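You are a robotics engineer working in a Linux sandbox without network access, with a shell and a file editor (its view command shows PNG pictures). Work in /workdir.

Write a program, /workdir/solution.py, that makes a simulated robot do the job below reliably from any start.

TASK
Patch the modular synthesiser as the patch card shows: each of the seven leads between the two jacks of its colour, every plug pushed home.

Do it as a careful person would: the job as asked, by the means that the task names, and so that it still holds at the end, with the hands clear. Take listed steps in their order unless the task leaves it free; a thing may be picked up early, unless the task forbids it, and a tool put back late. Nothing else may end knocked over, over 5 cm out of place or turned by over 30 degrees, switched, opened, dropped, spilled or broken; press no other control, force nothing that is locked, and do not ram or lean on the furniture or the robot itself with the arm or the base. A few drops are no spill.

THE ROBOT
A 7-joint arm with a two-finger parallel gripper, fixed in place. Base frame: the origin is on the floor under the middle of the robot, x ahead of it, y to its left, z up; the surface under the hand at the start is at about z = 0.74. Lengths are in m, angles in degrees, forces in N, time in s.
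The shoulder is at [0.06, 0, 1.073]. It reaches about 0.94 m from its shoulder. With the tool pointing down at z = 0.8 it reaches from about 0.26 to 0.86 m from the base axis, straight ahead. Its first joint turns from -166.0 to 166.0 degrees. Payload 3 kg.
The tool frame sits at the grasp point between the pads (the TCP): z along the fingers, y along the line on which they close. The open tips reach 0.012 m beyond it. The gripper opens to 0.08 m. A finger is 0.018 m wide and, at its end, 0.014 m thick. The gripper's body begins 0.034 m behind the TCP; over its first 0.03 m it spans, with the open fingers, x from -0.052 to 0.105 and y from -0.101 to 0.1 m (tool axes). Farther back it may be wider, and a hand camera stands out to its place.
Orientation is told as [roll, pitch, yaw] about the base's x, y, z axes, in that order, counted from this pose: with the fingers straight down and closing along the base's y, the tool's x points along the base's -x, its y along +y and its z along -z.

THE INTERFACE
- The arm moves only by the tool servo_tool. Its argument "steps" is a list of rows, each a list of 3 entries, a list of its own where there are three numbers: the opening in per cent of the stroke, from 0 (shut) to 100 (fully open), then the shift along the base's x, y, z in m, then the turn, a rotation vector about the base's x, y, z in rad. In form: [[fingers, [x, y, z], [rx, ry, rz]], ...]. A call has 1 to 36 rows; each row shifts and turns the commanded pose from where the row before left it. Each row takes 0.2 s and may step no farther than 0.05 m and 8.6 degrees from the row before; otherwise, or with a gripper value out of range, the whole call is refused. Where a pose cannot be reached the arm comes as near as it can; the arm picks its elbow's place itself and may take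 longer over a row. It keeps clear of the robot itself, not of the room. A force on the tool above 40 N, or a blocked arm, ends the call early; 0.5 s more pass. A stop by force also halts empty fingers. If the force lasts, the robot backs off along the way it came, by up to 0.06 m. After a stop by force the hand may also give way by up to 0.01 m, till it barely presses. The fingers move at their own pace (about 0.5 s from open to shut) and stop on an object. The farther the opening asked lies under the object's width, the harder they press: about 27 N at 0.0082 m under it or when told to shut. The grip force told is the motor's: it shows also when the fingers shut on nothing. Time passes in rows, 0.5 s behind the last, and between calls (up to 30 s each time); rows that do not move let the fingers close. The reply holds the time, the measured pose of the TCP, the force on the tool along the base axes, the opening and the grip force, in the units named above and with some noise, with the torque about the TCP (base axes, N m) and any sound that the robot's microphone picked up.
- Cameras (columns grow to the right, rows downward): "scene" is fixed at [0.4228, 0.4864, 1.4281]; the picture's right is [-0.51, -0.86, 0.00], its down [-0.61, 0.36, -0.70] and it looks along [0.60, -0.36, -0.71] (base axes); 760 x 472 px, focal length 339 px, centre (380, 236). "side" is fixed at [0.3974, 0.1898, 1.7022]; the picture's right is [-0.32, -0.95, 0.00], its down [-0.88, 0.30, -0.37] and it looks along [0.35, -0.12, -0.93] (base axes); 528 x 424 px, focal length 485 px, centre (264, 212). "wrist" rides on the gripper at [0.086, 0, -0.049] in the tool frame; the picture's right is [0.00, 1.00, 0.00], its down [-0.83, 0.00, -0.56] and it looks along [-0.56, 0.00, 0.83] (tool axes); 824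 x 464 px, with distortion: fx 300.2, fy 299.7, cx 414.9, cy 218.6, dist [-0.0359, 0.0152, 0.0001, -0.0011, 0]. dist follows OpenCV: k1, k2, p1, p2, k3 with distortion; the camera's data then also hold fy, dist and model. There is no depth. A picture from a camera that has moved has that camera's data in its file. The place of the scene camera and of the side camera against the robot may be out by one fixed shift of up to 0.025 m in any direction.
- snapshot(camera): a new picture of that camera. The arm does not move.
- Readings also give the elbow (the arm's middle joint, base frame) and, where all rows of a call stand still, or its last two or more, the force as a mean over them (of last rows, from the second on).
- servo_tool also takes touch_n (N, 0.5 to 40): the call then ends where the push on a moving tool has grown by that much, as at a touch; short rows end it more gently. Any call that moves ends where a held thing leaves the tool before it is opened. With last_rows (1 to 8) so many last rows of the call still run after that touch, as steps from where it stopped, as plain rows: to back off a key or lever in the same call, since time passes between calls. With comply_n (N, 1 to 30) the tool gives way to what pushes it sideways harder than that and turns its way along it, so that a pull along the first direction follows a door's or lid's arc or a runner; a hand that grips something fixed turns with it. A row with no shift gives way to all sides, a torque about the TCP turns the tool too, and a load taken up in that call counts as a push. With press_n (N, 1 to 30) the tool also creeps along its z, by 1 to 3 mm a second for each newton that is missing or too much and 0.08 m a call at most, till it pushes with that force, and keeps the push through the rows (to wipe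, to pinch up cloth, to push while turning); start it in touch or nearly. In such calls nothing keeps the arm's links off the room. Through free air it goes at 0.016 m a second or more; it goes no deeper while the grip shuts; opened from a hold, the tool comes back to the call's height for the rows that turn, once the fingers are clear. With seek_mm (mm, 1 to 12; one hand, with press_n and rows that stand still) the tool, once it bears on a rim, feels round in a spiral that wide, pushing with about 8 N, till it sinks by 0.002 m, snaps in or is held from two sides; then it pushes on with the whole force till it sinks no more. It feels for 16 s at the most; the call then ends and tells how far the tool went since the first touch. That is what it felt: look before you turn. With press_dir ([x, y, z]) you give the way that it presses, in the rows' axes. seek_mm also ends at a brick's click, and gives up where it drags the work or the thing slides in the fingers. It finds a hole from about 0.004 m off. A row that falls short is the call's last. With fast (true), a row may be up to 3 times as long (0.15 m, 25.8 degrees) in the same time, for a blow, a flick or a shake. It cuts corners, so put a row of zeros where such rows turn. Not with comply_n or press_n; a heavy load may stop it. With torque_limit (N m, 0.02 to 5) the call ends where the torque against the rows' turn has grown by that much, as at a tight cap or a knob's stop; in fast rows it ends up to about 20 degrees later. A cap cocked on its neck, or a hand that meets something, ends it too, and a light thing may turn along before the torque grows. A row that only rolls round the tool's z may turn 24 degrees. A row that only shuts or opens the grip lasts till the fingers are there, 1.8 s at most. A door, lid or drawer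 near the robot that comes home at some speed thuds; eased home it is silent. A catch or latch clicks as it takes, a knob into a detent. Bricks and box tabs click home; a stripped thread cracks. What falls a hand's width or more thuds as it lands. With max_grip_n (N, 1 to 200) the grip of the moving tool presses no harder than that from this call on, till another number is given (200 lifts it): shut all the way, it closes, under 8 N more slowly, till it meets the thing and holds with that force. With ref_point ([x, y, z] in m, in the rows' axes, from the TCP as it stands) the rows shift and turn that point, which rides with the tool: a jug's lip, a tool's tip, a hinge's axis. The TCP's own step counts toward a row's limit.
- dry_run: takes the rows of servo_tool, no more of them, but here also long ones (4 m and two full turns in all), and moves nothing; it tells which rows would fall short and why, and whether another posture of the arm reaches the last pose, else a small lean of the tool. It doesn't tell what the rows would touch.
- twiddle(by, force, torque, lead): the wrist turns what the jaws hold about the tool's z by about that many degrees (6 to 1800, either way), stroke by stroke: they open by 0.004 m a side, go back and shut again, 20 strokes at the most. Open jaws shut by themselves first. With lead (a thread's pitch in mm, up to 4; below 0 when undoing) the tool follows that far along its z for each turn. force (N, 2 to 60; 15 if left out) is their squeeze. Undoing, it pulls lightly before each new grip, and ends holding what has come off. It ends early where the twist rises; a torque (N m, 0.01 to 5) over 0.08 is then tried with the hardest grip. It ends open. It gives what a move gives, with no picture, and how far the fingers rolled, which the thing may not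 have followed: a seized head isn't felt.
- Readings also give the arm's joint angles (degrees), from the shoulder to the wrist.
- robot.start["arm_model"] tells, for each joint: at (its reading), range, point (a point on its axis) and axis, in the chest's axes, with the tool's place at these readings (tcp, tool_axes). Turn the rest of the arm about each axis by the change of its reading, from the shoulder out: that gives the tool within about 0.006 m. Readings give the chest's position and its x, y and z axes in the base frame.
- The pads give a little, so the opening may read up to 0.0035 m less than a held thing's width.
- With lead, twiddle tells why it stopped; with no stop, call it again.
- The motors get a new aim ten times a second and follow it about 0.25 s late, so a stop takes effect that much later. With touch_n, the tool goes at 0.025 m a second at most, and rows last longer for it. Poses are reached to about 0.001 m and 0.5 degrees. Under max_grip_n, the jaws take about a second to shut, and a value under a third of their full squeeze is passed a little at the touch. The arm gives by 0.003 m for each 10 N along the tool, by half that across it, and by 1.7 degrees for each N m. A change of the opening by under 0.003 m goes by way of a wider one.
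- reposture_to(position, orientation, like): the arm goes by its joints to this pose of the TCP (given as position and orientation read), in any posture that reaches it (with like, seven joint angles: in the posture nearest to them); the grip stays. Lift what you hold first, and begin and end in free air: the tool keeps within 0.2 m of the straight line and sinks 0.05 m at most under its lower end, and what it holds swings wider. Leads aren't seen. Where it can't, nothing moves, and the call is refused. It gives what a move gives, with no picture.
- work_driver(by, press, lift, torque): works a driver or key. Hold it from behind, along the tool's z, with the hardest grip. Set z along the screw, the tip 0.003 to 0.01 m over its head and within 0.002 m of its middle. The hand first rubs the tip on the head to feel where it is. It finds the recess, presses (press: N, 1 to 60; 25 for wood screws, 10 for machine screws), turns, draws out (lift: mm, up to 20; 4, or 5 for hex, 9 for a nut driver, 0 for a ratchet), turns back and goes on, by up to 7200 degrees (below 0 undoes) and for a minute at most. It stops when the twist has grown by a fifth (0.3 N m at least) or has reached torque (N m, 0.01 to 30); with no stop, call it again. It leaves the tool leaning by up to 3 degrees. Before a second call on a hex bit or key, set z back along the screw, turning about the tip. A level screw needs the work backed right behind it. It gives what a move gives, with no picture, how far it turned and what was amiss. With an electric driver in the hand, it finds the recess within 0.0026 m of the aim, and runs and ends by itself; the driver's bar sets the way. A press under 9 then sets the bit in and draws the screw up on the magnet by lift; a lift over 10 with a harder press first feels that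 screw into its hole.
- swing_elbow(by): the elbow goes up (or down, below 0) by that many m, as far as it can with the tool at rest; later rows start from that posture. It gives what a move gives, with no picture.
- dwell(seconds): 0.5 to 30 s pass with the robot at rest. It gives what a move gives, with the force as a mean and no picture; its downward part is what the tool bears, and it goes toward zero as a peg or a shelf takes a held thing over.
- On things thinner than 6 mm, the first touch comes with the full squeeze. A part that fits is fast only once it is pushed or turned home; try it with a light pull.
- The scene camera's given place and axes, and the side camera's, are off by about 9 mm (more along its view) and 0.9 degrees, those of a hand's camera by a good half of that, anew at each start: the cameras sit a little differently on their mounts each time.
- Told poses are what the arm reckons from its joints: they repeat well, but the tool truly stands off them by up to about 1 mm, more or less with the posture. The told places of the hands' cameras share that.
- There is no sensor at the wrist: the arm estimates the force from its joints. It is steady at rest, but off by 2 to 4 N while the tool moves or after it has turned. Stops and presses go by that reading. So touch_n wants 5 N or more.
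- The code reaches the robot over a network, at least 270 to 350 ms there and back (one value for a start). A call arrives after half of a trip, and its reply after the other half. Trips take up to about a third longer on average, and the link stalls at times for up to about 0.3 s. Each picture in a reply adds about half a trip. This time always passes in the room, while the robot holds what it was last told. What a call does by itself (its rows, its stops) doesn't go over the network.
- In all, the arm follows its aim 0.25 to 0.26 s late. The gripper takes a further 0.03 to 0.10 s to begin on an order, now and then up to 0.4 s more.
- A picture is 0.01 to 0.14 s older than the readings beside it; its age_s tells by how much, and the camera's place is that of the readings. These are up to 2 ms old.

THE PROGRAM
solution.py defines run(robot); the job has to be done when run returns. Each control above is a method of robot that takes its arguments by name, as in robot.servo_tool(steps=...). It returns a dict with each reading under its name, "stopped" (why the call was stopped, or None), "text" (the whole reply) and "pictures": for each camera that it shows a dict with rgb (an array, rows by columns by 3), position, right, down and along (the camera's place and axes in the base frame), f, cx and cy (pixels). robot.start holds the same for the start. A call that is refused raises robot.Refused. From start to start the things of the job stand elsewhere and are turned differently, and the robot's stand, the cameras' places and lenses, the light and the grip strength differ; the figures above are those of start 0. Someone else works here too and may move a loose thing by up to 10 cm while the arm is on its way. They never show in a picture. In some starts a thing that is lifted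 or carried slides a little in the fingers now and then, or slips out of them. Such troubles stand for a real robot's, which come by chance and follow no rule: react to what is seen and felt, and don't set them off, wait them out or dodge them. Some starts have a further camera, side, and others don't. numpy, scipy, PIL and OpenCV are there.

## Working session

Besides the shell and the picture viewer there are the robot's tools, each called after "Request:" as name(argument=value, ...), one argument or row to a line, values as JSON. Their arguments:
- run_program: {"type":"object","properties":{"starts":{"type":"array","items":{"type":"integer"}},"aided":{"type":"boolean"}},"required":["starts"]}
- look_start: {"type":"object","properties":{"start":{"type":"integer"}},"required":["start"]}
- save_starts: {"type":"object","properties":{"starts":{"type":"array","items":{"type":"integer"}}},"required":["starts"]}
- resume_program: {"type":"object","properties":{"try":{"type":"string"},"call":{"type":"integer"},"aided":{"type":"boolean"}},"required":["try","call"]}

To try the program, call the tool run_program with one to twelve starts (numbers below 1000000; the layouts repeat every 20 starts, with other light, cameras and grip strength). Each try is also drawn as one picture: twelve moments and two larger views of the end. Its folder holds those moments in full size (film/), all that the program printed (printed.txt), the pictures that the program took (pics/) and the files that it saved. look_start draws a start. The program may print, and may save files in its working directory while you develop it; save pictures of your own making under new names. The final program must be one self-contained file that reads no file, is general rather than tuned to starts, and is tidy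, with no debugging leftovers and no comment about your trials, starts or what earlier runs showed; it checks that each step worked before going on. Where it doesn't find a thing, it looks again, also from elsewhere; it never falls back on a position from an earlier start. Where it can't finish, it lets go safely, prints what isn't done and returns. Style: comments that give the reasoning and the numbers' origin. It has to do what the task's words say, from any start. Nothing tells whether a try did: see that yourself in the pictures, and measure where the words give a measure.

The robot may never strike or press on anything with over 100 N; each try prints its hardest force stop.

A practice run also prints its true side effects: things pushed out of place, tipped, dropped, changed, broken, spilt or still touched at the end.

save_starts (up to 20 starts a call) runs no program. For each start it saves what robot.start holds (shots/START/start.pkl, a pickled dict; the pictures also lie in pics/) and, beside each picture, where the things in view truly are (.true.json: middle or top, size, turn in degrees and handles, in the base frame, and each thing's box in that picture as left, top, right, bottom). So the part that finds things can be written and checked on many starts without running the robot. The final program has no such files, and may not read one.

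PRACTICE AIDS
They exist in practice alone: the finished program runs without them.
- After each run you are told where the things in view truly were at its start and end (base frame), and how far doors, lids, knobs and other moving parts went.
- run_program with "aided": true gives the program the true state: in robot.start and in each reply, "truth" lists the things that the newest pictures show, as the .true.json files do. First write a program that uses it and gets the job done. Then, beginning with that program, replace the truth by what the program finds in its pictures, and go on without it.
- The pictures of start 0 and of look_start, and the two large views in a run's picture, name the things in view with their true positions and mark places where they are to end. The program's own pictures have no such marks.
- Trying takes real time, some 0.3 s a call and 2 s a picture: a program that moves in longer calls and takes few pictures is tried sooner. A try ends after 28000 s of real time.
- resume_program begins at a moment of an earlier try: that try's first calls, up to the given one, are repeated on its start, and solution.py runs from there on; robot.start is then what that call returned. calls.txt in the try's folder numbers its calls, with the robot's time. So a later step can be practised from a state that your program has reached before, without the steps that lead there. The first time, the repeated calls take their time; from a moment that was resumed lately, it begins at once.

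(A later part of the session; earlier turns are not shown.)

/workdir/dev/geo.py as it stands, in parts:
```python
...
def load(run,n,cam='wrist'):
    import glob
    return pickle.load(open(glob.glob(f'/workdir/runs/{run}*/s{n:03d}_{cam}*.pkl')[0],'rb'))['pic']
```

View /workdir/pics/a.png

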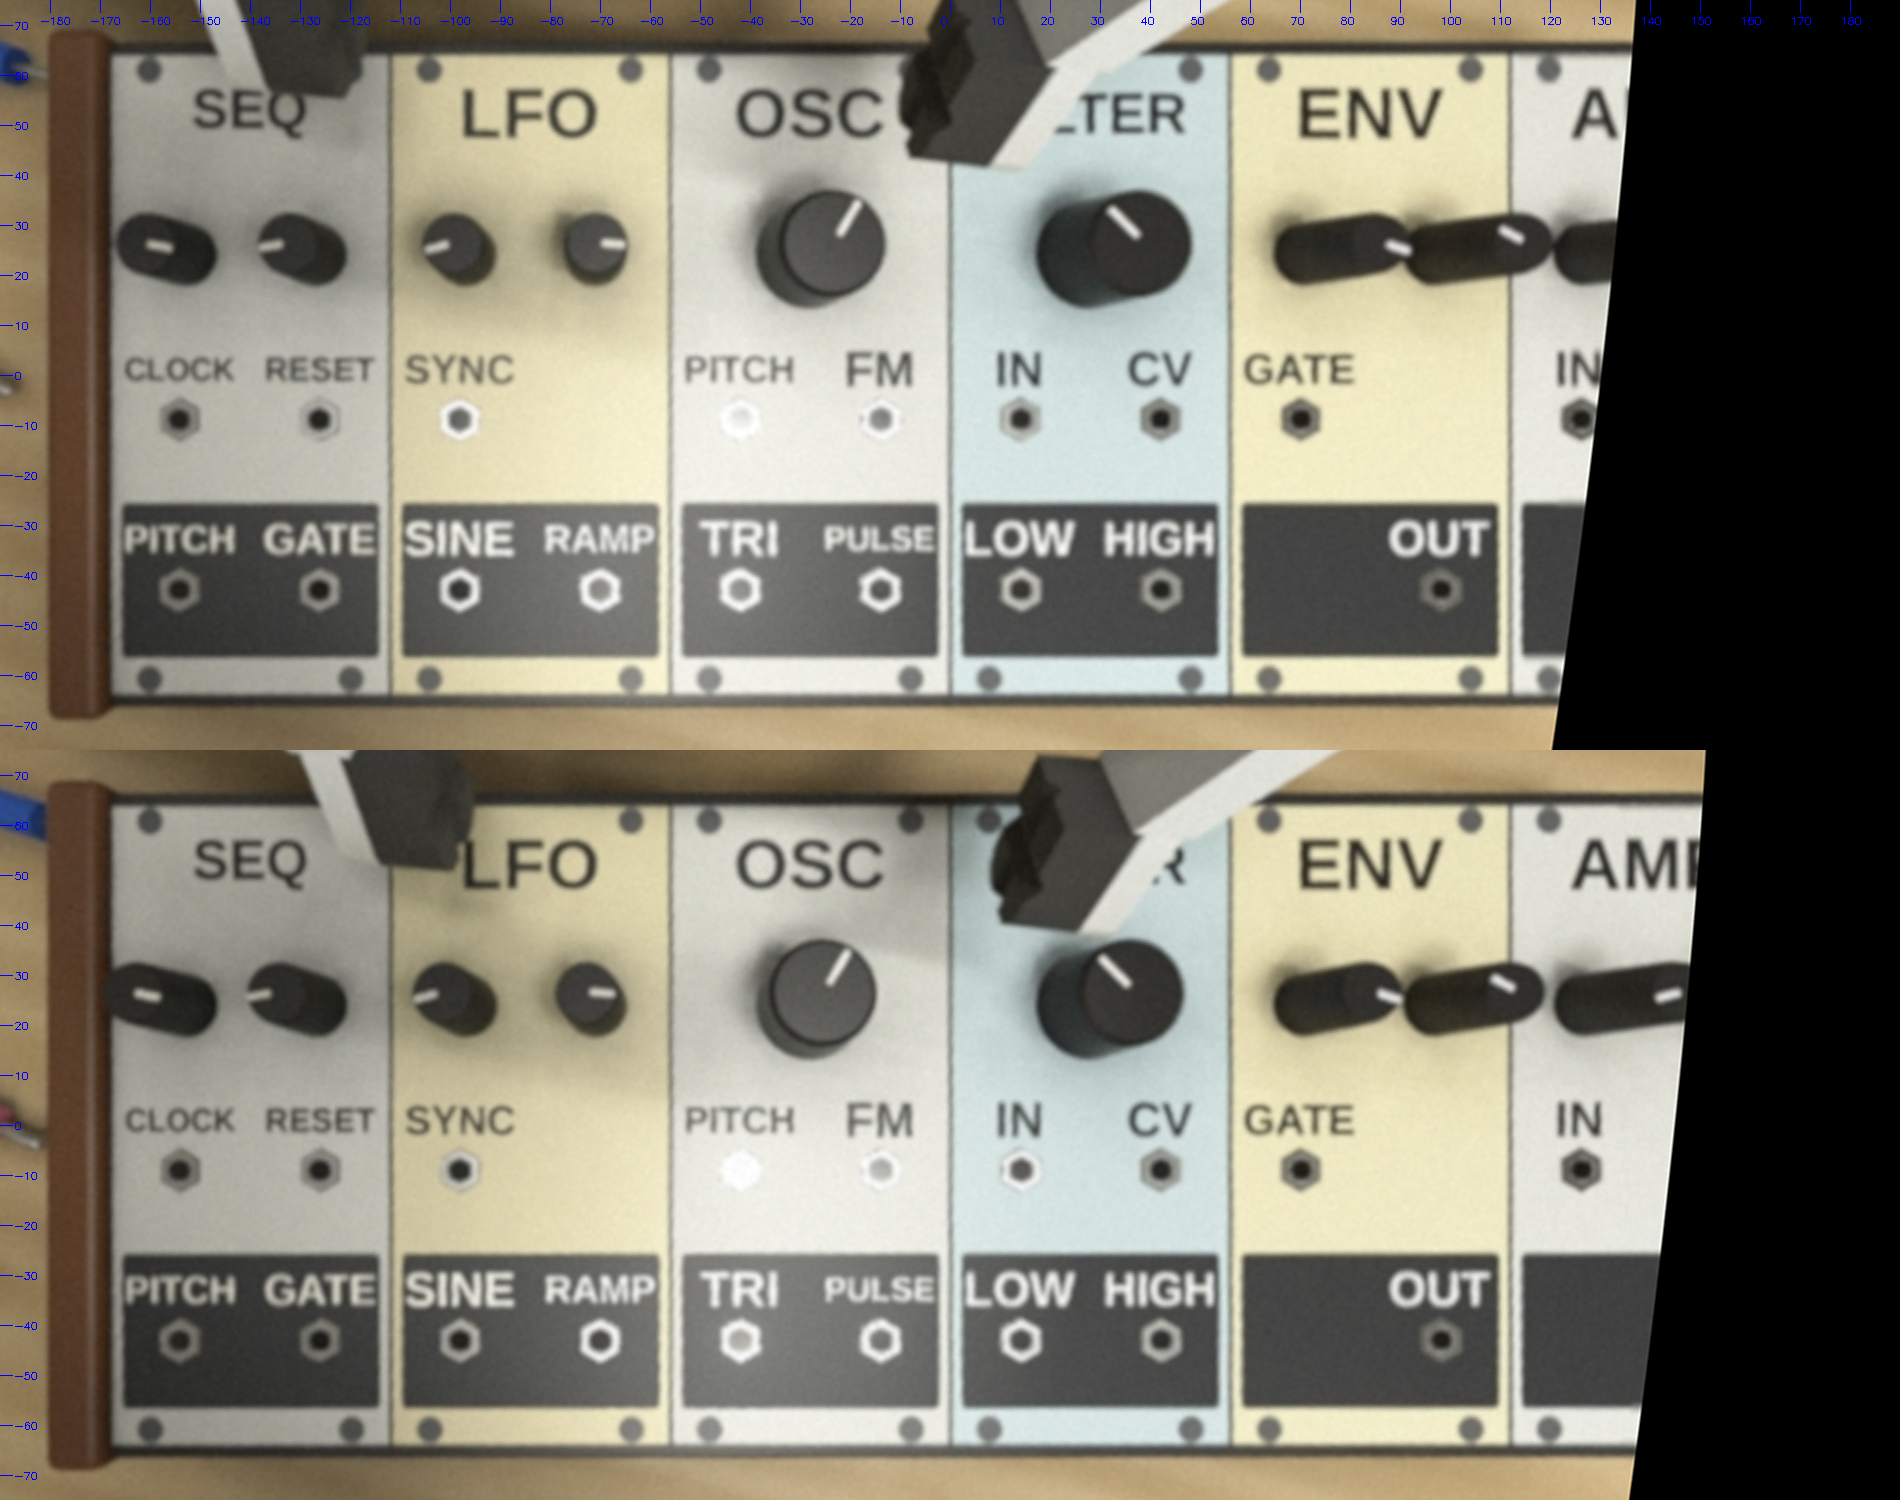

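```bash
mkdir -p /workdir/dev/src; cd /workdir; cat > dev/src/10_geometry.py <<'E'
import copy

import cv2
import numpy as np
from scipy.optimize import least_squares
from scipy.spatial.transform import Rotation

MM = 0.001
UP = np.array([0.0, 0.0, 1.0])
TABLE_Z = 0.74                  # from the robot's description
PANEL_Z = TABLE_Z + 50 * MM     # the case is 50 mm high


# ---------------------------------------------------------------- geometry

def turn(axis, degrees):
    return Rotation.from_euler(axis, degrees, degrees=True).as_matrix()


def heading(degrees):
    """The level unit vector at this angle from the base's x."""
    return np.array([np.cos(np.radians(degrees)), np.sin(np.radians(degrees)), 0.0])


def bearing(vector):
    return np.degrees(np.arctan2(vector[1], vector[0]))


def wrap(degrees):
    return (degrees + 180.0) % 360.0 - 180.0


def norm(vector):
    return np.linalg.norm(vector, axis=-1)


def raised(point, z):
    return np.array([point[0], point[1], z])


FINGERS_DOWN = np.diag([-1.0, 1.0, -1.0])


def attitude(yaw, lean):
    """Tool axes (columns).  The camera's side faces away from heading(yaw);
    a positive lean tips the fingers towards that side and lifts the camera."""
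    return turn('z', yaw) @ turn('y', lean) @ FINGERS_DOWN


class Frame:
    """Origin and axes (columns) in the base frame."""

    def __init__(self, origin, axes):
        self.origin = np.array(origin, float)
        self.axes = np.array(axes, float)

    @classmethod
    def facing(cls, origin, yaw, tilt=0.0):
        """As seen by one who looks along yaw: u to the right, v away (tilted up), w out of the plane."""
        return cls(origin, turn('z', yaw - 90.0) @ turn('x', tilt))

    @property
    def yaw(self):
        return wrap(bearing(self.axes[:, 0]) + 90.0)

    def world(self, points):
        return self.origin + np.asarray(points, float) @ self.axes.T

    def local(self, points):
        return (np.asarray(points, float) - self.origin) @ self.axes

    def nudged(self, step):
        """Shifted by step[:3] and turned by the rotation vector step[3:], both in its own axes."""
        return Frame(self.world(step[:3]), self.axes @ Rotation.from_rotvec(step[3:]).as_matrix())


class Grid:
    """A raster on a frame's u-v plane: columns run along u, rows against v."""

    def __init__(self, u_range, v_range, pitch):
        self.left, self.top, self.pitch = u_range[0], v_range[1], pitch
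        self.shape = (round((v_range[1] - v_range[0]) / pitch) + 1, round((u_range[1] - u_range[0]) / pitch) + 1)

    def point(self, column, row):
        return np.stack([self.left + column * self.pitch, self.top - row * self.pitch, 0.0 * column], -1)

    def points(self):
        rows, columns = np.indices(self.shape)
        return self.point(columns, rows)

    def cell(self, points):
        points = np.asarray(points)
        return np.stack([points[..., 0] - self.left, self.top - points[..., 1]], -1) / self.pitch


class View:
    """A picture and the camera that took it."""

    def __init__(self, picture):
        self.rgb = np.ascontiguousarray(picture['rgb'][..., :3]).astype(np.float32)
        self.told = Frame(picture['position'], np.transpose([picture['right'], picture['down'], picture['along']]))
        self.camera = self.told
        self.focal = np.array([picture['f'], picture.get('fy', picture['f'])])
        self.centre = np.array([picture['cx'], picture['cy']])
        self.distortion = picture.get('dist', [0.0] * 5)

    def mounted(self, error):
        """The same picture, with the camera where it truly sits on its mount."""
        view = copy.copy(self)
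        view.camera = self.told.nudged(error)
        return view

    def project(self, points):
        """Pixels of base-frame points; those behind the lens land far outside the picture."""
        seen = self.camera.local(points)
        depth = np.maximum(seen[..., 2], 0.3 * np.abs(seen[..., :2]).max(-1) + 1e-6)
        x, y = seen[..., 0] / depth, seen[..., 1] / depth
        k1, k2, p1, p2, k3 = self.distortion
        r2 = x * x + y * y
        gain = 1 + r2 * (k1 + r2 * (k2 + r2 * k3))
        bent = np.stack([x * gain + 2 * p1 * x * y + p2 * (r2 + 2 * x * x),
                         y * gain + 2 * p2 * x * y + p1 * (r2 + 2 * y * y)], -1)
        return self.centre + self.focal * bent

    def sample(self, points, image=None):
        """The picture (or a map of it) at a 2-D array of base-frame points; 0 outside."""
        pixels = self.project(points).astype(np.float32)
        return cv2.remap(self.rgb if image is None else image, pixels, None, cv2.INTER_LINEAR)


def blur(image, sigma):
    return cv2.GaussianBlur(image, (0, 0), sigma)


def peak(scores):
    """(height, column, row) of a score map's best cell, refined by a parabola through its neighbours."""
    row, column = np.unravel_index(np.argmax(scores), scores.shape)

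    def refined(line, i):
        if not 0 < i < len(line) - 1:
            return float(i)
        return i + 0.5 * (line[i - 1] - line[i + 1]) / min(line[i - 1] + line[i + 1] - 2 * line[i], -1e-9)

    return scores[row, column], refined(scores[row], column), refined(scores[:, column], row)
E
cat > dev/src/20_panel.py <<'E'


# ---------------------------------------------------------------- the synthesiser
# Sizes were measured on rectified close-ups.  The panel's frame has its origin in
# the middle of the face, u from SEQ to AMP, and v from the jacks to the knobs.

MODULE = 56 * MM
MODULE_TINTS = [(215, 215, 208), (228, 220, 170), (215, 215, 208), (185, 210, 212), (228, 220, 170), (215, 215, 208)]
MODULE_US = (np.arange(6) - 2.5) * MODULE
CASE = np.array([181, 69]) * MM                 # half its length and depth, cheeks included
ROW_V = {'back': -9 * MM, 'front': -43 * MM}
JACKS = ([('back', column) for column in (0, 1, 2, 4, 5, 6, 7, 8, 10, 11)]
         + [('front', column) for column in (0, 1, 2, 3, 4, 5, 6, 7, 9, 11)])
SCREWS = [(u + side * 20.17 * MM, end * 60.65 * MM, 0.0) for u in MODULE_US for side in (-1, 1) for end in (-1, 1)]


def jack_point(jack):
    row, column = jack
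    return np.array([(column - 5.5) * MODULE / 2, ROW_V[row], 0.0])


class Sketch:
    """A drawing of something flat on a grid, with soft edges."""

    def __init__(self, grid, colour):
        self.points, self.pitch = grid.points()[..., :2], grid.pitch
        self.image = np.full(grid.shape + (3,), colour, np.float32)

    def _paint(self, outside, colour):
        cover = np.clip(0.5 - outside / self.pitch, 0, 1)[..., None]
        self.image += (cover * (np.array(colour) - self.image)).astype(np.float32)

    def box(self, middle, half, colour):
        self._paint((np.abs(self.points - middle[:2]) - half).max(-1), colour)

    def disc(self, middle, radius, colour):
        self._paint(norm(self.points - middle[:2]) - radius, colour)


def sketch_panel(grid):
    sketch = Sketch(grid, (190, 160, 110))
    sketch.box((0, 0), CASE - 1 * MM, (95, 60, 35))
    sketch.box((0, 0), (3 * MODULE, 66.3 * MM), (55, 55, 50))
    for number, (u, tint) in enumerate(zip(MODULE_US, MODULE_TINTS)):
        sketch.box((u, 0), (27.7 * MM, 64.25 * MM), tint)
        sketch.box((u, -41 * MM), (25.6 * MM, 15.3 * MM), 70)
        sketch.box((u, 52 * MM), (13 * MM, 4 * MM), 0.7 * np.array(tint))      # the module's name
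        for side, radius in ([(0, 10.5)] if number in (2, 3) else [(-14, 6), (14, 6)]):
            sketch.disc((u + side * MM, 24 * MM), radius * MM, 45)              # its knobs
    for screw in SCREWS:
        sketch.disc(screw, 2.6 * MM, 95)
    for jack in JACKS:
        u, v, _ = jack_point(jack)
        sketch.box((u, v + 10 * MM), (9 * MM, 3 * MM), 150)                     # its label
        sketch.disc((u, v), 4.1 * MM, 140)
        sketch.disc((u, v), 2.1 * MM, 35)
    return sketch.image


def spot_panel(view):
    """(score, frame) of the best match of the panel's sketch anywhere before the robot."""
    pitch = 4 * MM
    outline = Grid((-0.18, 0.18), (-0.064, 0.064), pitch)
    pattern = blur(sketch_panel(outline), 0.8)
    area = Grid((-0.7, 0.7), (0.3, 1.05), pitch)
    points, soft = area.points(), blur(view.rgb, 0.8)
    best = (-1.0, None)
    for yaw in range(-100, 101, 3):
        plane = Frame.facing((0, 0, PANEL_Z), yaw)
        image = view.sample(plane.world(points), soft)
        score, column, row = peak(cv2.matchTemplate(image, pattern, cv2.TM_CCOEFF_NORMED))
        if score > best[0]:
            best = (score, Frame.facing(plane.world(area.point(column, row) - outline.point(0, 0)), yaw))
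    return best
E
cat > dev/lib.py <<'E'
import glob,pickle,json,sys,time
for _f in sorted(glob.glob('/workdir/dev/src/*.py')): exec(compile(open(_f).read(),_f,'exec'))
def start(k): return pickle.load(open(f'/workdir/shots/{k}/start.pkl','rb'))
def save(name,im,scale=1):
    im=np.clip(im,0,255).astype('u1')
    if im.ndim==3: im=im[...,::-1]
    if scale!=1: im=cv2.resize(im,None,fx=scale,fy=scale,interpolation=cv2.INTER_AREA if scale<1 else cv2.INTER_CUBIC)
    cv2.imwrite('/workdir/pics/'+name+'.png',im)
def tile(ims,cols):
    ims=[np.dstack([i]*3) if i.ndim==2 else i for i in ims]
    H=max(i.shape[0] for i in ims)+3;W=max(i.shape[1] for i in ims)+3
    ims=[cv2.copyMakeBorder(i.astype('f4'),0,H-i.shape[0],0,W-i.shape[1],0) for i in ims]
    while len(ims)%cols: ims.append(np.zeros_like(ims[0]))
    return np.vstack([np.hstack(ims[r:r+cols]) for r in range(0,len(ims),cols)])
def label(im,t):
    im=np.ascontiguousarray(np.clip(im,0,255).astype('u1')); cv2.putText(im,str(t),(4,16),0,.55,(255,0,255),2); return im
np.set_printoptions(precision=4,suppress=True,linewidth=200)
E
cat > dev/t3.py <<'E'
exec(open('/workdir/dev/lib.py').read())
for k in range(20):
    s=start(k); out=[]
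    for cam,p in s['pictures'].items():
        t=time.time(); sc,f=spot_panel(View(p)); out.append('%s %.2f (%.3f %.3f %4.0f)'%(cam,sc,*f.origin[:2],f.yaw))
    print(k,s['position'],s['orientation'][2],' | '.join(out),'%.1f'%(time.time()-t))
E
python3 dev/t3.py
```

```text
0 [0.5309, -0.1513, 1.0868] 0.1 scene 0.87 (0.719 0.018   14) | wrist 0.80 (0.703 0.007   14) | side 0.78 (0.708 0.003   14) 1.0
1 [0.397, 0.1043, 1.0778] 0.0 scene 0.73 (0.732 -0.061   -4) | wrist 0.57 (0.710 -0.070   -4) | side 0.56 (0.746 -0.029   -1) 1.2
2 [0.3733, -0.1056, 1.0503] 0.0 scene 0.64 (0.723 -0.146   11) | wrist 0.77 (0.660 -0.089   11) | side 0.62 (0.681 -0.059   11) 1.5
3 [0.4923, -0.0039, 1.0059] 0.2 scene 0.76 (0.680 0.034    5) | wrist 0.73 (0.668 0.062    5) | side 0.53 (0.676 0.097    2) 1.6
4 [0.3611, -0.3239, 1.0906] -0.2 scene 0.74 (0.725 -0.017    2) | wrist 0.50 (0.338 -0.362   -4) | side 0.56 (0.719 0.007    2) 1.6
5 [0.4707, 0.1176, 1.0562] 0.1 scene 0.75 (0.652 -0.023   -4) | wrist 0.80 (0.653 -0.031   -4) | side 0.68 (0.660 0.001   -4) 1.2
6 [0.4503, 0.2486, 1.083] 0.0 scene 0.79 (0.727 -0.062   11) | wrist 0.76 (0.715 -0.090   11) | side 0.59 (0.392 0.556    5) 1.3
7 [0.4536, -0.1733, 1.0258] 0.1 scene 0.87 (0.661 0.022    2) | wrist 0.73 (0.668 0.027    5) | side 0.66 (0.680 0.050    5) 1.1
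8 [0.4731, 0.107, 1.0488] 0.0 scene 0.81 (0.691 0.029  -10) | wrist 0.80 (0.684 0.017  -10) | side 0.63 (0.687 0.053  -10) 1.1
9 [0.4494, -0.0251, 1.0038] -0.2 scene 0.79 (0.655 0.012  -10) | wrist 0.76 (0.655 0.014  -10) | side 0.66 (0.655 0.037  -10) 1.1
10 [0.3543, -0.4188, 1.0703] 0.0 scene 0.75 (0.493 -0.335  -46) | wrist 0.78 (0.498 -0.344  -46) | side 0.55 (0.530 -0.326  -46) 1.1
11 [0.4648, -0.1405, 1.0335] 0.0 scene 0.84 (0.668 -0.047   -4) | wrist 0.77 (0.657 -0.037   -4) | side 0.59 (0.676 -0.011   -4) 1.1
12 [0.3701, -0.2435, 1.0662] 0.0 scene 0.72 (0.618 -0.005   14) | wrist 0.74 (0.639 0.014   17) | side 0.65 (0.649 0.035   17) 1.3
13 [0.4611, -0.1264, 1.1023] 0.0 scene 0.82 (0.673 0.024   -7) | wrist 0.81 (0.677 0.009   -7) | side 0.57 (0.682 0.044   -7) 1.5
14 [0.3254, -0.3402, 1.0143] 0.1 scene 0.59 (0.728 -0.075    5) | wrist 0.53 (0.754 -0.117  -49) | side 0.67 (0.328 -0.182  -16) 1.3
15 [0.3868, -0.1244, 0.9973] 0.0 scene 0.72 (0.545 -0.373  -43) | wrist 0.66 (0.531 -0.360  -40) | side 0.58 (0.536 -0.347  -40) 1.5
16 [0.0107, -0.4024, 1.0732] -0.4 scene 0.83 (0.405 -0.454  -55) | wrist 0.78 (0.407 -0.450  -55) | side 0.60 (0.428 -0.438  -55) 1.2
17 [0.3963, 0.1068, 1.0863] 0.0 scene 0.83 (0.726 -0.042   -4) | wrist 0.76 (0.728 -0.042   -4) | side 0.59 (0.729 -0.013   -4) 1.3
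18 [0.3611, 0.3386, 1.0957] 0.1 scene 0.87 (0.626 0.024   -4) | wrist 0.75 (0.625 0.004   -4) | side 0.65 (0.628 0.059   -4) 1.4
19 [0.391, 0.125, 1.0879] 0.0 scene 0.81 (0.601 -0.063   -7) | wrist 0.76 (0.607 -0.093  -10) | side 0.59 (0.628 -0.045  -10) 1.4
```

```bash
cd /workdir; grep '^err' runs/007_start0/printed.txt | cut -c1-210 | head -95; python3 - <<'E'
import json,glob,numpy as np
z=[]
for f in glob.glob('shots/*/pics/*.true.json'):
    d=json.load(open(f))
    d=d if isinstance(d,list) else d.get('things',d)
    z+=[t['centre'][2] for t in d if 'plug' in t['name']]
print(np.unique(z,return_counts=True))
E
```

```text
err [-0.7 -0.1  0.2] [0.1 0.3 0. ] servo 3 {} -> 19.1 [0.6263, 0.0966, 0.8252] [0.3, -44.7, 12.8] [1.0, 1.2, -0.9] 0.009 27.2  wall 1.5 []
err [-0.2 -0.4  1. ] [-0.   0.2 -0. ] servo 6 {} -> 21.1 [0.6268, 0.0963, 0.819] [0.0, -44.8, 13.0] [2.4, -1.0, 0.4] 0.009 27.3  wall 1.8 ['mean force: [2.35, -0.81, 0.2]']
err [-0.2  0.   0.2] [0.1 0.3 0. ] servo 2 {} -> 22.4 [0.6268, 0.0967, 0.8252] [0.2, -44.7, 12.9] [-0.5, 1.0, -0.2] 0.009 27.1  wall 1.1 []
err [-0.6  0.8 -0.1] [0.1 0.3 0. ] servo 2 {} -> 23.6 [0.6273, 0.0977, 0.8249] [0.2, -44.7, 12.9] [-0.4, 0.1, -0.1] 0.009 26.8  wall 1.0 []
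err [-1.  -0.3  0. ] [-0.   0.4 -0. ] servo 6 {} -> 25.7 [0.6269, 0.0966, 0.818] [0.1, -44.6, 12.9] [0.4, -1.3, 1.7] 0.009 27.5  wall 2.4 ['mean force: [-0.15, -1.17, 4.35]']
err [-0.5  0.8 -0.3] [0.1 0.3 0.1] servo 2 {} -> 26.9 [0.6274, 0.0977, 0.8247] [0.3, -44.7, 12.9] [0.6, 0.3, 0.6] 0.009 26.9  wall 1.2 []
err [-0.6  0.3  0.1] [0.1 0.3 0. ] servo 2 {} -> 28.2 [0.6279, 0.0973, 0.8251] [0.2, -44.7, 12.9] [0.1, 0.8, 0.6] 0.009 27.1  wall 1.0 []
err [-0.9 -0.4 -0.1] [-0.   0.4 -0. ] servo 6 {} -> 30.3 [0.6276, 0.0966, 0.8179] [0.1, -44.6, 12.9] [-1.1, 0.8, 1.7] 0.009 27.2  wall 1.9 ['mean force: [-1.23, 1.47, 3.36]']
err [-0.9  0.2 -0.2] [0.1 0.3 0. ] servo 2 {} -> 31.6 [0.6276, 0.0972, 0.8248] [0.2, -44.7, 12.9] [1.6, 1.9, -1.7] 0.009 26.7  wall 1.6 []
err [-0.6  0.1 -0.4] [0.1 0.3 0. ] servo 2 {} -> 32.9 [0.6285, 0.0973, 0.8246] [0.2, -44.7, 12.9] [1.6, 1.3, -1.5] 0.009 26.7  wall 1.0 []
err [-1.  -0.5 -0.2] [ 0.   0.3 -0. ] servo 6 {} -> 34.9 [0.6281, 0.0967, 0.8178] [0.1, -44.7, 12.9] [-0.6, -0.5, -0.4] 0.009 27.0  wall 1.9 ['mean force: [-0.52, -0.29, 1.24]']
err [-0.2 -0.1 -0.7] [0.1 0.3 0. ] servo 2 {} -> 36.2 [0.6289, 0.0971, 0.8243] [0.2, -44.7, 12.9] [-0.1, 1.1, -1.6] 0.009 26.8  wall 1.2 []
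err [-0.4  0.2 -0.4] [0.1 0.3 0. ] servo 2 {} -> 37.4 [0.6256, 0.0967, 0.8246] [0.2, -44.7, 12.9] [1.1, 1.4, -1.2] 0.009 26.8  wall 1.3 []
err [0.6 0.2 2.1] [ 0.3 -0.1  0. ] servo 6 {} -> 39.4 [0.6266, 0.0967, 0.8201] [0.3, -45.2, 12.8] [3.0, 0.8, 5.8] 0.009 27.2  wall 1.7 ['mean force: [2.67, 0.93, 5.58]']
err [-0.6 -0.1 -0.5] [0.1 0.3 0. ] servo 2 {} -> 40.6 [0.6254, 0.0964, 0.8245] [0.2, -44.7, 12.9] [0.9, 0.7, -1.7] 0.009 27.1  wall 1.1 []
err [ 0.1  0.2 -0.4] [0.1 0.3 0. ] servo 2 {} -> 41.9 [0.6255, 0.0965, 0.8246] [0.2, -44.7, 12.9] [0.8, 0.7, -2.4] 0.009 26.7  wall 0.9 []
err [-0.  -0.5 -0.2] [ 0.   0.1 -0. ] servo 6 {} -> 44.0 [0.6254, 0.0958, 0.8178] [0.1, -44.9, 12.9] [2.3, -0.8, 2.0] 0.009 27.4  wall 2.1 ['mean force: [2.28, -0.65, 2.04]']
err [-0.7  0.5 -0.8] [0.1 0.3 0. ] servo 2 {} -> 45.2 [0.6247, 0.0968, 0.8242] [0.2, -44.7, 12.9] [0.7, 1.3, -1.1] 0.009 27.3  wall 1.2 []
err [-0.4 -0.3 -1. ] [0.1 0.3 0. ] servo 2 {} -> 46.4 [0.6244, 0.0959, 0.824] [0.2, -44.7, 12.9] [0.3, 1.3, -1.1] 0.009 26.8  wall 1.0 []
err [ 0.1 -0.4 -0.3] [ 0.   0.1 -0. ] servo 6 {} -> 48.5 [0.6249, 0.0958, 0.8177] [0.1, -44.9, 12.9] [2.9, -1.1, 1.8] 0.009 27.0  wall 1.8 ['mean force: [2.77, -1.04, 1.78]']
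err [-0.7  0.  -1.3] [0.1 0.3 0. ] servo 2 {} -> 49.7 [0.6241, 0.0962, 0.8237] [0.2, -44.7, 12.9] [0.5, -0.3, -0.7] 0.009 27.5  wall 1.3 []
err [-0.8  0.2 -1.3] [0.1 0.3 0. ] servo 2 {} -> 51.0 [0.6264, 0.0959, 0.8237] [0.2, -44.7, 12.9] [0.7, 0.9, -0.7] 0.009 26.4  wall 1.0 []
err [-1.1  0.1 -0.8] [0.1 0.3 0.1] servo 6 {} -> 53.0 [0.6261, 0.0958, 0.8172] [0.3, -44.7, 12.9] [-1.7, -0.6, 2.9] 0.009 26.9  wall 2.1 ['mean force: [-1.3, -0.26, 4.45]']
err [-0.7 -0.  -1.4] [0.1 0.3 0. ] servo 2 {} -> 54.2 [0.6265, 0.0957, 0.8236] [0.2, -44.7, 12.9] [0.4, 0.3, 0.2] 0.009 27.0  wall 1.2 []
err [-0.9  0.6 -1.6] [0.1 0.3 0. ] servo 2 {} -> 55.5 [0.6264, 0.0957, 0.8234] [0.2, -44.7, 12.9] [0.3, 0.1, 0.0] 0.009 27.5  wall 1.1 []
err [-0.6  0.7 -0.1] [0.2 0.2 0.1] servo 6 {} -> 57.6 [0.6267, 0.0958, 0.8179] [0.3, -44.8, 12.9] [1.0, 0.8, 2.4] 0.009 26.8  wall 2.1 ['mean force: [0.84, 0.91, 2.41]']
err [-0.5  0.2 -1.4] [0.1 0.3 0. ] servo 2 {} -> 58.9 [0.6268, 0.0953, 0.8236] [0.2, -44.7, 12.9] [0.2, 0.8, -0.7] 0.009 26.8  wall 1.3 []
err [ 0.1  0.5 -1.3] [0.1 0.3 0. ] servo 2 {} -> 60.1 [0.6276, 0.095, 0.8237] [0.2, -44.7, 12.9] [0.5, 0.7, -0.1] 0.009 27.1  wall 0.9 []
err [-0.6  1.1 -0.6] [0.3 0.2 0.1] servo 6 {} -> 62.1 [0.6269, 0.0956, 0.8174] [0.4, -44.9, 12.8] [1.4, 3.6, 4.8] 0.009 27.4  wall 2.1 ['mean force: [1.27, 3.49, 4.36]']
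err [-0.8  0.3 -1.8] [0.1 0.3 0. ] servo 2 {} -> 63.4 [0.6267, 0.0948, 0.8232] [0.2, -44.7, 12.9] [0.4, 0.6, 0.1] 0.009 27.2  wall 1.2 []
err [-0.6  0.3 -1.7] [0.1 0.3 0. ] servo 2 {} -> 64.7 [0.6261, 0.098, 0.8233] [0.2, -44.7, 12.9] [0.5, -0.3, -0.2] 0.009 27.2  wall 1.1 []
err [ 0.1 -1.5 -0.7] [-0.   0.2 -0.1] servo 6 {} -> 66.8 [0.6268, 0.0962, 0.8173] [0.0, -44.8, 12.9] [1.1, -1.4, 4.4] 0.009 27.0  wall 1.9 ['mean force: [1.14, -1.44, 4.4]']
err [-0.4  0.4 -1.7] [0.1 0.3 0. ] servo 2 {} -> 68.0 [0.6263, 0.0981, 0.8233] [0.2, -44.7, 12.9] [0.1, 1.4, 0.3] 0.009 26.9  wall 1.3 []
err [-0.3 -0.2 -1.7] [0.1 0.3 0. ] servo 2 {} -> 69.2 [0.6263, 0.098, 0.8233] [0.2, -44.7, 12.9] [0.0, 1.8, 0.1] 0.009 27.0  wall 0.8 []
err [ 0.1 -1.6 -1. ] [-0.1  0.2 -0.2] servo 6 {} -> 71.3 [0.6267, 0.0966, 0.817] [-0.1, -44.8, 12.9] [0.8, -2.0, 4.5] 0.009 27.3  wall 1.8 ['mean force: [1.09, -1.89, 5.74]']
err [-0.1  0.1 -1.8] [0.1 0.3 0. ] servo 2 {} -> 72.5 [0.6265, 0.0983, 0.8232] [0.2, -44.7, 12.9] [-1.0, 0.3, -1.0] 0.009 26.3  wall 1.1 []
err [-0.1  0.2 -1.9] [0.1 0.3 0. ] servo 2 {} -> 74.2 [0.6269, 0.0969, 0.8231] [0.2, -44.7, 12.9] [-1.6, 1.2, 0.0] 0.009 26.3  wall 1.1 []
err [-0.2 -0.4 -0.7] [0.1 0.2 0. ] servo 6 {} -> 76.3 [0.6268, 0.0963, 0.8173] [0.2, -44.8, 12.9] [-0.3, 0.4, 3.4] 0.009 26.8  wall 1.8 ['mean force: [-0.47, 0.32, 3.46]']
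err [-0.1 -0.5 -1. ] [0.1 0.2 0. ] servo 4 {} -> 78.1 [0.6269, 0.0962, 0.814] [0.2, -44.8, 12.9] [-1.2, 1.0, 2.3] 0.009 27.1  wall 1.5 ['mean force: [-1.07, 0.95, 2.21]']
err [-0.2 -0.3 -0.4] [0.2 0.1 0.1] servo 4 {} -> 79.7 [0.6268, 0.0964, 0.8126] [0.3, -44.9, 12.9] [-1.4, 1.0, 5.5] 0.009 26.5  wall 1.5 ['mean force: [-1.37, 1.08, 5.63]']
err [ 0.  -0.4  0.8] [0.2 0.  0. ] servo 4 {} -> 81.3 [0.627, 0.0963, 0.8118] [0.3, -45.0, 12.8] [-1.4, 0.9, 8.4] 0.009 26.8  wall 1.2 ['mean force: [-1.66, 0.96, 8.51]']
err [-0.4 -0.5  0.8] [ 0.2 -0.1 -0.1] servo 4 {} -> 83.0 [0.6266, 0.0962, 0.8098] [0.2, -45.1, 12.8] [1.1, 0.0, 8.4] 0.009 26.7  wall 1.3 ['mean force: [0.89, 0.09, 8.36]']
err [-0.1 -0.7  1.2] [0.2 0.  0.1] servo 4 {} -> 84.7 [0.6269, 0.096, 0.8082] [0.3, -45.0, 12.9] [-0.4, 1.1, 8.3] 0.009 26.9  wall 1.4 ['mean force: [-0.62, 1.05, 8.22]', 'heard: snap']
err [-0.2 -0.6  2.1] [ 0.2 -0.1  0. ] servo 4 {} -> 86.3 [0.6268, 0.0961, 0.8071] [0.3, -45.1, 12.8] [-1.5, 1.1, 11.6] 0.009 27.1  wall 1.7 ['mean force: [-1.41, 1.18, 11.64]']
err [-0.2 -0.6  4. ] [ 0.3 -0.2 -0.1] servo 4 {} -> 88.0 [0.6268, 0.0961, 0.807] [0.3, -45.3, 12.7] [-1.7, -1.5, 16.6] 0.009 26.9  wall 1.3 ['mean force: [-1.9, -0.17, 16.45]']
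err [-0.1 -0.7  4.2] [ 0.3 -0.3 -0.1] servo 4 {} -> 89.7 [0.6269, 0.096, 0.8052] [0.3, -45.4, 12.7] [-0.4, -0.2, 16.6] 0.009 27.2  wall 1.3 ['mean force: [-0.3, -0.4, 16.63]']
err [-0.2 -0.7 -2.7] [ 0.   0.3 -0. ] servo 6 {} -> 92.2 [0.6268, 0.096, 0.8053] [0.1, -44.7, 12.9] [2.0, 0.1, -1.1] 0.009 27.2  wall 1.9 ['mean force: [2.17, 0.07, -0.98]']
err [ 0.  -0.6 -4.3] [-0.1  0.6 -0. ] servo 3 {} -> 93.7 [0.627, 0.0961, 0.8057] [0.1, -44.4, 12.9] [-1.9, -1.3, -8.2] 0.009 27.0  wall 1.2 ['mean force: [-1.29, -0.96, -7.76]']
err [-0.3 -0.5 -4.3] [-0.   0.4 -0. ] servo 4 {} -> 95.4 [0.6267, 0.0962, 0.8077] [0.1, -44.6, 12.9] [1.5, -1.4, -7.3] 0.009 26.6  wall 1.4 ['mean force: [1.46, -1.24, -7.22]']
err [-0.2 -0.3 -1.7] [ 0.   0.2 -0. ] servo 4 {} -> 97.0 [0.6268, 0.0964, 0.8123] [0.1, -44.8, 12.9] [0.8, -2.2, -1.8] 0.009 27.1  wall 1.7 ['mean force: [0.3, -2.07, -2.28]']
err [ 0.4 -0.4  2.1] [ 0.2 -0.1 -0.1] servo 8 {} -> 99.9 [0.6274, 0.0963, 0.8051] [0.2, -45.1, 12.8] [0.1, -3.1, 9.1] 0.009 26.7  wall 2.3 ['mean force: [0.19, -2.94, 9.14]']
err [ 0.4 -0.3 -2.3] [ 0.   0.2 -0. ] servo 3 {} -> 101.8 [0.6274, 0.0964, 0.8052] [0.1, -44.8, 12.9] [2.4, -3.5, -0.5] 0.009 27.0  wall 1.2 []
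err [-0.6  0.1 -2. ] [ 0.   0.2 -0. ] servo 3 {} -> 103.6 [0.6264, 0.0968, 0.8055] [0.1, -44.8, 12.9] [1.5, 0.2, 0.7] 0.016 0.0  wall 1.0 ['mean force: [1.51, -0.43, 0.76]']
err [-0.5 -0.5 -2. ] [ 0.   0.2 -0. ] servo 3 {} -> 105.6 [0.6052, 0.0915, 0.8247] [0.1, -44.8, 12.9] [2.6, 0.7, 0.7] 0.016 0.1  wall 0.5 []
err [-0.7 -0.1 -2.1] [ 0.   0.1 -0. ] servo 3 {} -> 107.1 [0.543, 0.0776, 0.8883] [0.1, -44.9, 12.9] [0.1, 0.9, -0.3] 0.016 0.0  wall 0.5 []
err [-0.9 -0.2 -1. ] [-0.   0.1  0.1] servo 10 {} -> 111.6 [0.5491, 0.0998, 0.899] [0.0, 20.1, 0.1] [0.7, -0.7, -0.2] 0.016 0.1  wall 1.4 []
(array([0.745]), array([600]))
```

```bash
cd /workdir; cat > dev/src/50_arm.py <<'E'


# ---------------------------------------------------------------- the arm

SHOULDER = np.array([0.06, 0.0, 1.073])
WRIST_CAMERA = np.array([0.086, 0.0, -0.049])   # in the tool frame
STROKE = 80 * MM


class Pose:
    """A place of the TCP with the tool's yaw and lean (see attitude)."""

    def __init__(self, position, yaw, lean):
        self.position, self.lean = np.array(position, float), lean
        # The last joint lets the tool turn from -119 to 209 degrees off the arm's own
        # direction.  Counting the yaw within that span makes every turn go the open way round.
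        middle = bearing(self.position - SHOULDER) + 45.0
        self.yaw = middle + wrap(yaw - middle)

    @classmethod
    def placing(cls, tool_point, target, yaw, lean):
        """The pose that brings a point of the tool frame to the target."""
        return cls(target - attitude(yaw, lean) @ tool_point, yaw, lean)

    @property
    def frame(self):
        return Frame(self.position, attitude(self.yaw, self.lean))

    def shifted(self, shift):
        return Pose(self.position + shift, self.yaw, self.lean)

    def at_height(self, z):
        return Pose(raised(self.position, z), self.yaw, self.lean)

    def towards(self, goal, step=0.045, swing=8.0):
        """Evenly spaced poses up to and including the goal; the defaults fit servo_tool's rows."""
        angle = np.hypot(goal.yaw - self.yaw, goal.lean - self.lean)
        count = int(max(norm(goal.position - self.position) / step, angle / swing)) + 1
        return [Pose(self.position + share * (goal.position - self.position), self.yaw + share * (goal.yaw - self.yaw),
                     self.lean + share * (goal.lean - self.lean)) for share in np.arange(1, count + 1) / count]


class Arm:
    """Moves in absolute poses, always reckoned from the last reading, so that errors don't add up."""

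    def __init__(self, robot):
        self.robot = robot
        self.reading = robot.start
        self.opening = min(robot.start['width'], STROKE)
        self.mount = np.zeros(6)

    @property
    def tool(self):
        turned = Rotation.from_euler('xyz', self.reading['orientation'], degrees=True).as_matrix()
        return Frame(self.reading['position'], turned @ FINGERS_DOWN)

    @property
    def pose(self):
        tool = self.tool
        yaw = bearing(tool.axes[:, 1]) - 90.0
        return Pose(tool.origin, yaw, np.degrees(np.arctan2(-tool.axes[:, 2] @ heading(yaw), -tool.axes[2, 2])))

    def _row(self, shift=(0, 0, 0), rotation=(0, 0, 0)):
        return [100 * self.opening / STROKE, [float(x) for x in shift], [float(x) for x in rotation]]

    def _rows(self, goals, step, swing):
        rows, pose, frame = [], self.pose, self.tool
        for goal in goals:
            for pose in pose.towards(goal, step, swing):
                rotation = Rotation.from_matrix(pose.frame.axes @ frame.axes.T).as_rotvec()
                rows.append(self._row(pose.position - frame.origin, rotation))
                frame = pose.frame
        return rows

    def _run(self, rows, **options):
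        for first in range(0, len(rows), 36):
            self.reading = self.robot.servo_tool(steps=rows[first:first + 36], **options)
            if self.reading['stopped']:
                return False
        return True

    def move(self, *goals, step=0.045, swing=7.5, **options):
        return self._run(self._rows(goals, step, swing), **options)

    def fingers(self, opening):
        self.opening = opening
        self._run([self._row()] * 3)

    def look(self):
        return View(self.robot.snapshot(camera='wrist')['pictures']['wrist']).mounted(self.mount)
E
cat > dev/debug.py <<'E'


# ---- development wrapper
import pickle as _pickle, time as _time, traceback as _tb
np.set_printoptions(precision=4, suppress=True, linewidth=200)
_KNOWN = ('t','position','orientation','contact_force','ft_torque','width','gripper_force','joint angles','elbow','chest position','chest axes','stops so far','mean force','truth')
class _Logged:
    def __init__(s, robot):
        s._r = robot; s.start = robot.start; s.Refused = robot.Refused; s.n = 0; s.calls = 0; s.last = robot.start; s.t0 = _time.time(); s.truth = None
    def __getattr__(s, name):
        f = getattr(s._r, name)
        def call(**k):
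            t = _time.time(); r = f(**k); s.calls += 1
            if name == 'snapshot':
                cam = k['camera']; s.truth = r.get('truth')
                _pickle.dump(dict(pic=r['pictures'][cam], r={a: b for a, b in s.last.items() if a != 'pictures'}, truth=s.truth), open('s%03d_%s.pkl' % (s.calls, cam), 'wb'))
                print('   #%d snap %s' % (s.calls, cam))
            elif 'position' in r and name != 'dry_run':
                s.last = r
                extra = [l[:150] for l in r['text'].split('\n') if l.split(':')[0] not in _KNOWN and not l.startswith('joints allow')]
                print('   #%d %s[%s] t=%.1f w=%.0f p=%s o=%s f=%s g=%.4f q=%s e=%s %s %s' % (s.calls, name[:5], len(k.get('steps', [])), r['t'], _time.time() - s.t0, r['position'], r['orientation'], r.get('mean force', r['contact_force']), r['width'], [round(q) for q in r['joint angles']], [round(q, 2) for q in r['elbow']], {a: b for a, b in k.items() if a != 'steps'} or '', extra or ''))
            else:
                print('   #%d %s %s' % (s.calls, name, r['text'][:300].replace('\n', ' | ')))
            return r
        return call
_inner = run
def run(robot):
    global _ROBOT
    _ROBOT = _Logged(robot)
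    try:
        _inner(_ROBOT)
    except Exception:
        print(_tb.format_exc())
    print('END wall %.0f calls %d' % (_time.time() - _ROBOT.t0, _ROBOT.calls))
E
cat > dev/build.sh <<'E'
#!/bin/bash
# build.sh [extra files]: sources + extras + the logging wrapper
cd /workdir; cat dev/src/*.py "$@" dev/debug.py > solution.py; python3 -m py_compile solution.py && rm -rf __pycache__
E
chmod +x dev/build.sh
cat > dev/e6.py <<'E'
def run(robot):
    arm=Arm(robot)
    sc,P=max((spot_panel(View(p)) for c,p in robot.start['pictures'].items() if c!='side'),key=lambda x:x[0])
    print(sc,P.origin,P.yaw)
    arm.opening=0.02
    def cam(u,v,h,yaw,lean):
        arm.move(Pose.placing(WRIST_CAMERA,P.world([u*MM,v*MM,h*MM]),P.yaw+yaw,lean)); return arm.look()
    v=cam(0,-300,330,0,-22)
    sc,P=spot_panel(v); print(sc,P.origin,P.yaw)
    cam(-200,-200,330,20,10)
    cam(-260,-80,310,30,10)
    cam(-100,-120,170,-45,5)
    cam(0,-120,170,0,10)
    cam(100,-120,170,45,5)
    cam(260,-80,310,-30,10)
    cam(200,-200,330,-20,10)
    cam(0,-170,100,0,-20)
    for u,yaw in ((-42,20),(126,0),(-126,0),(-42,-15)):
        arm.move(Pose(P.world([u*MM*.5,-0.27,0.06]),P.yaw+yaw,45))
        arm.move(Pose(P.world([u*MM,-0.06,0.13]),P.yaw+yaw,-45))
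        arm.move(Pose(P.world([u*MM,-0.054,0.095]),P.yaw+yaw,-45))
        if u>0 or yaw>0: arm.look()
        arm.move(Pose(P.world([u*MM,-0.054,0.03]),P.yaw+yaw,-45))
        arm.move(Pose(P.world([u*MM,-0.14,0.11]),P.yaw+yaw,-45))
E
dev/build.sh dev/e6.py
```

```text
(no output)
```

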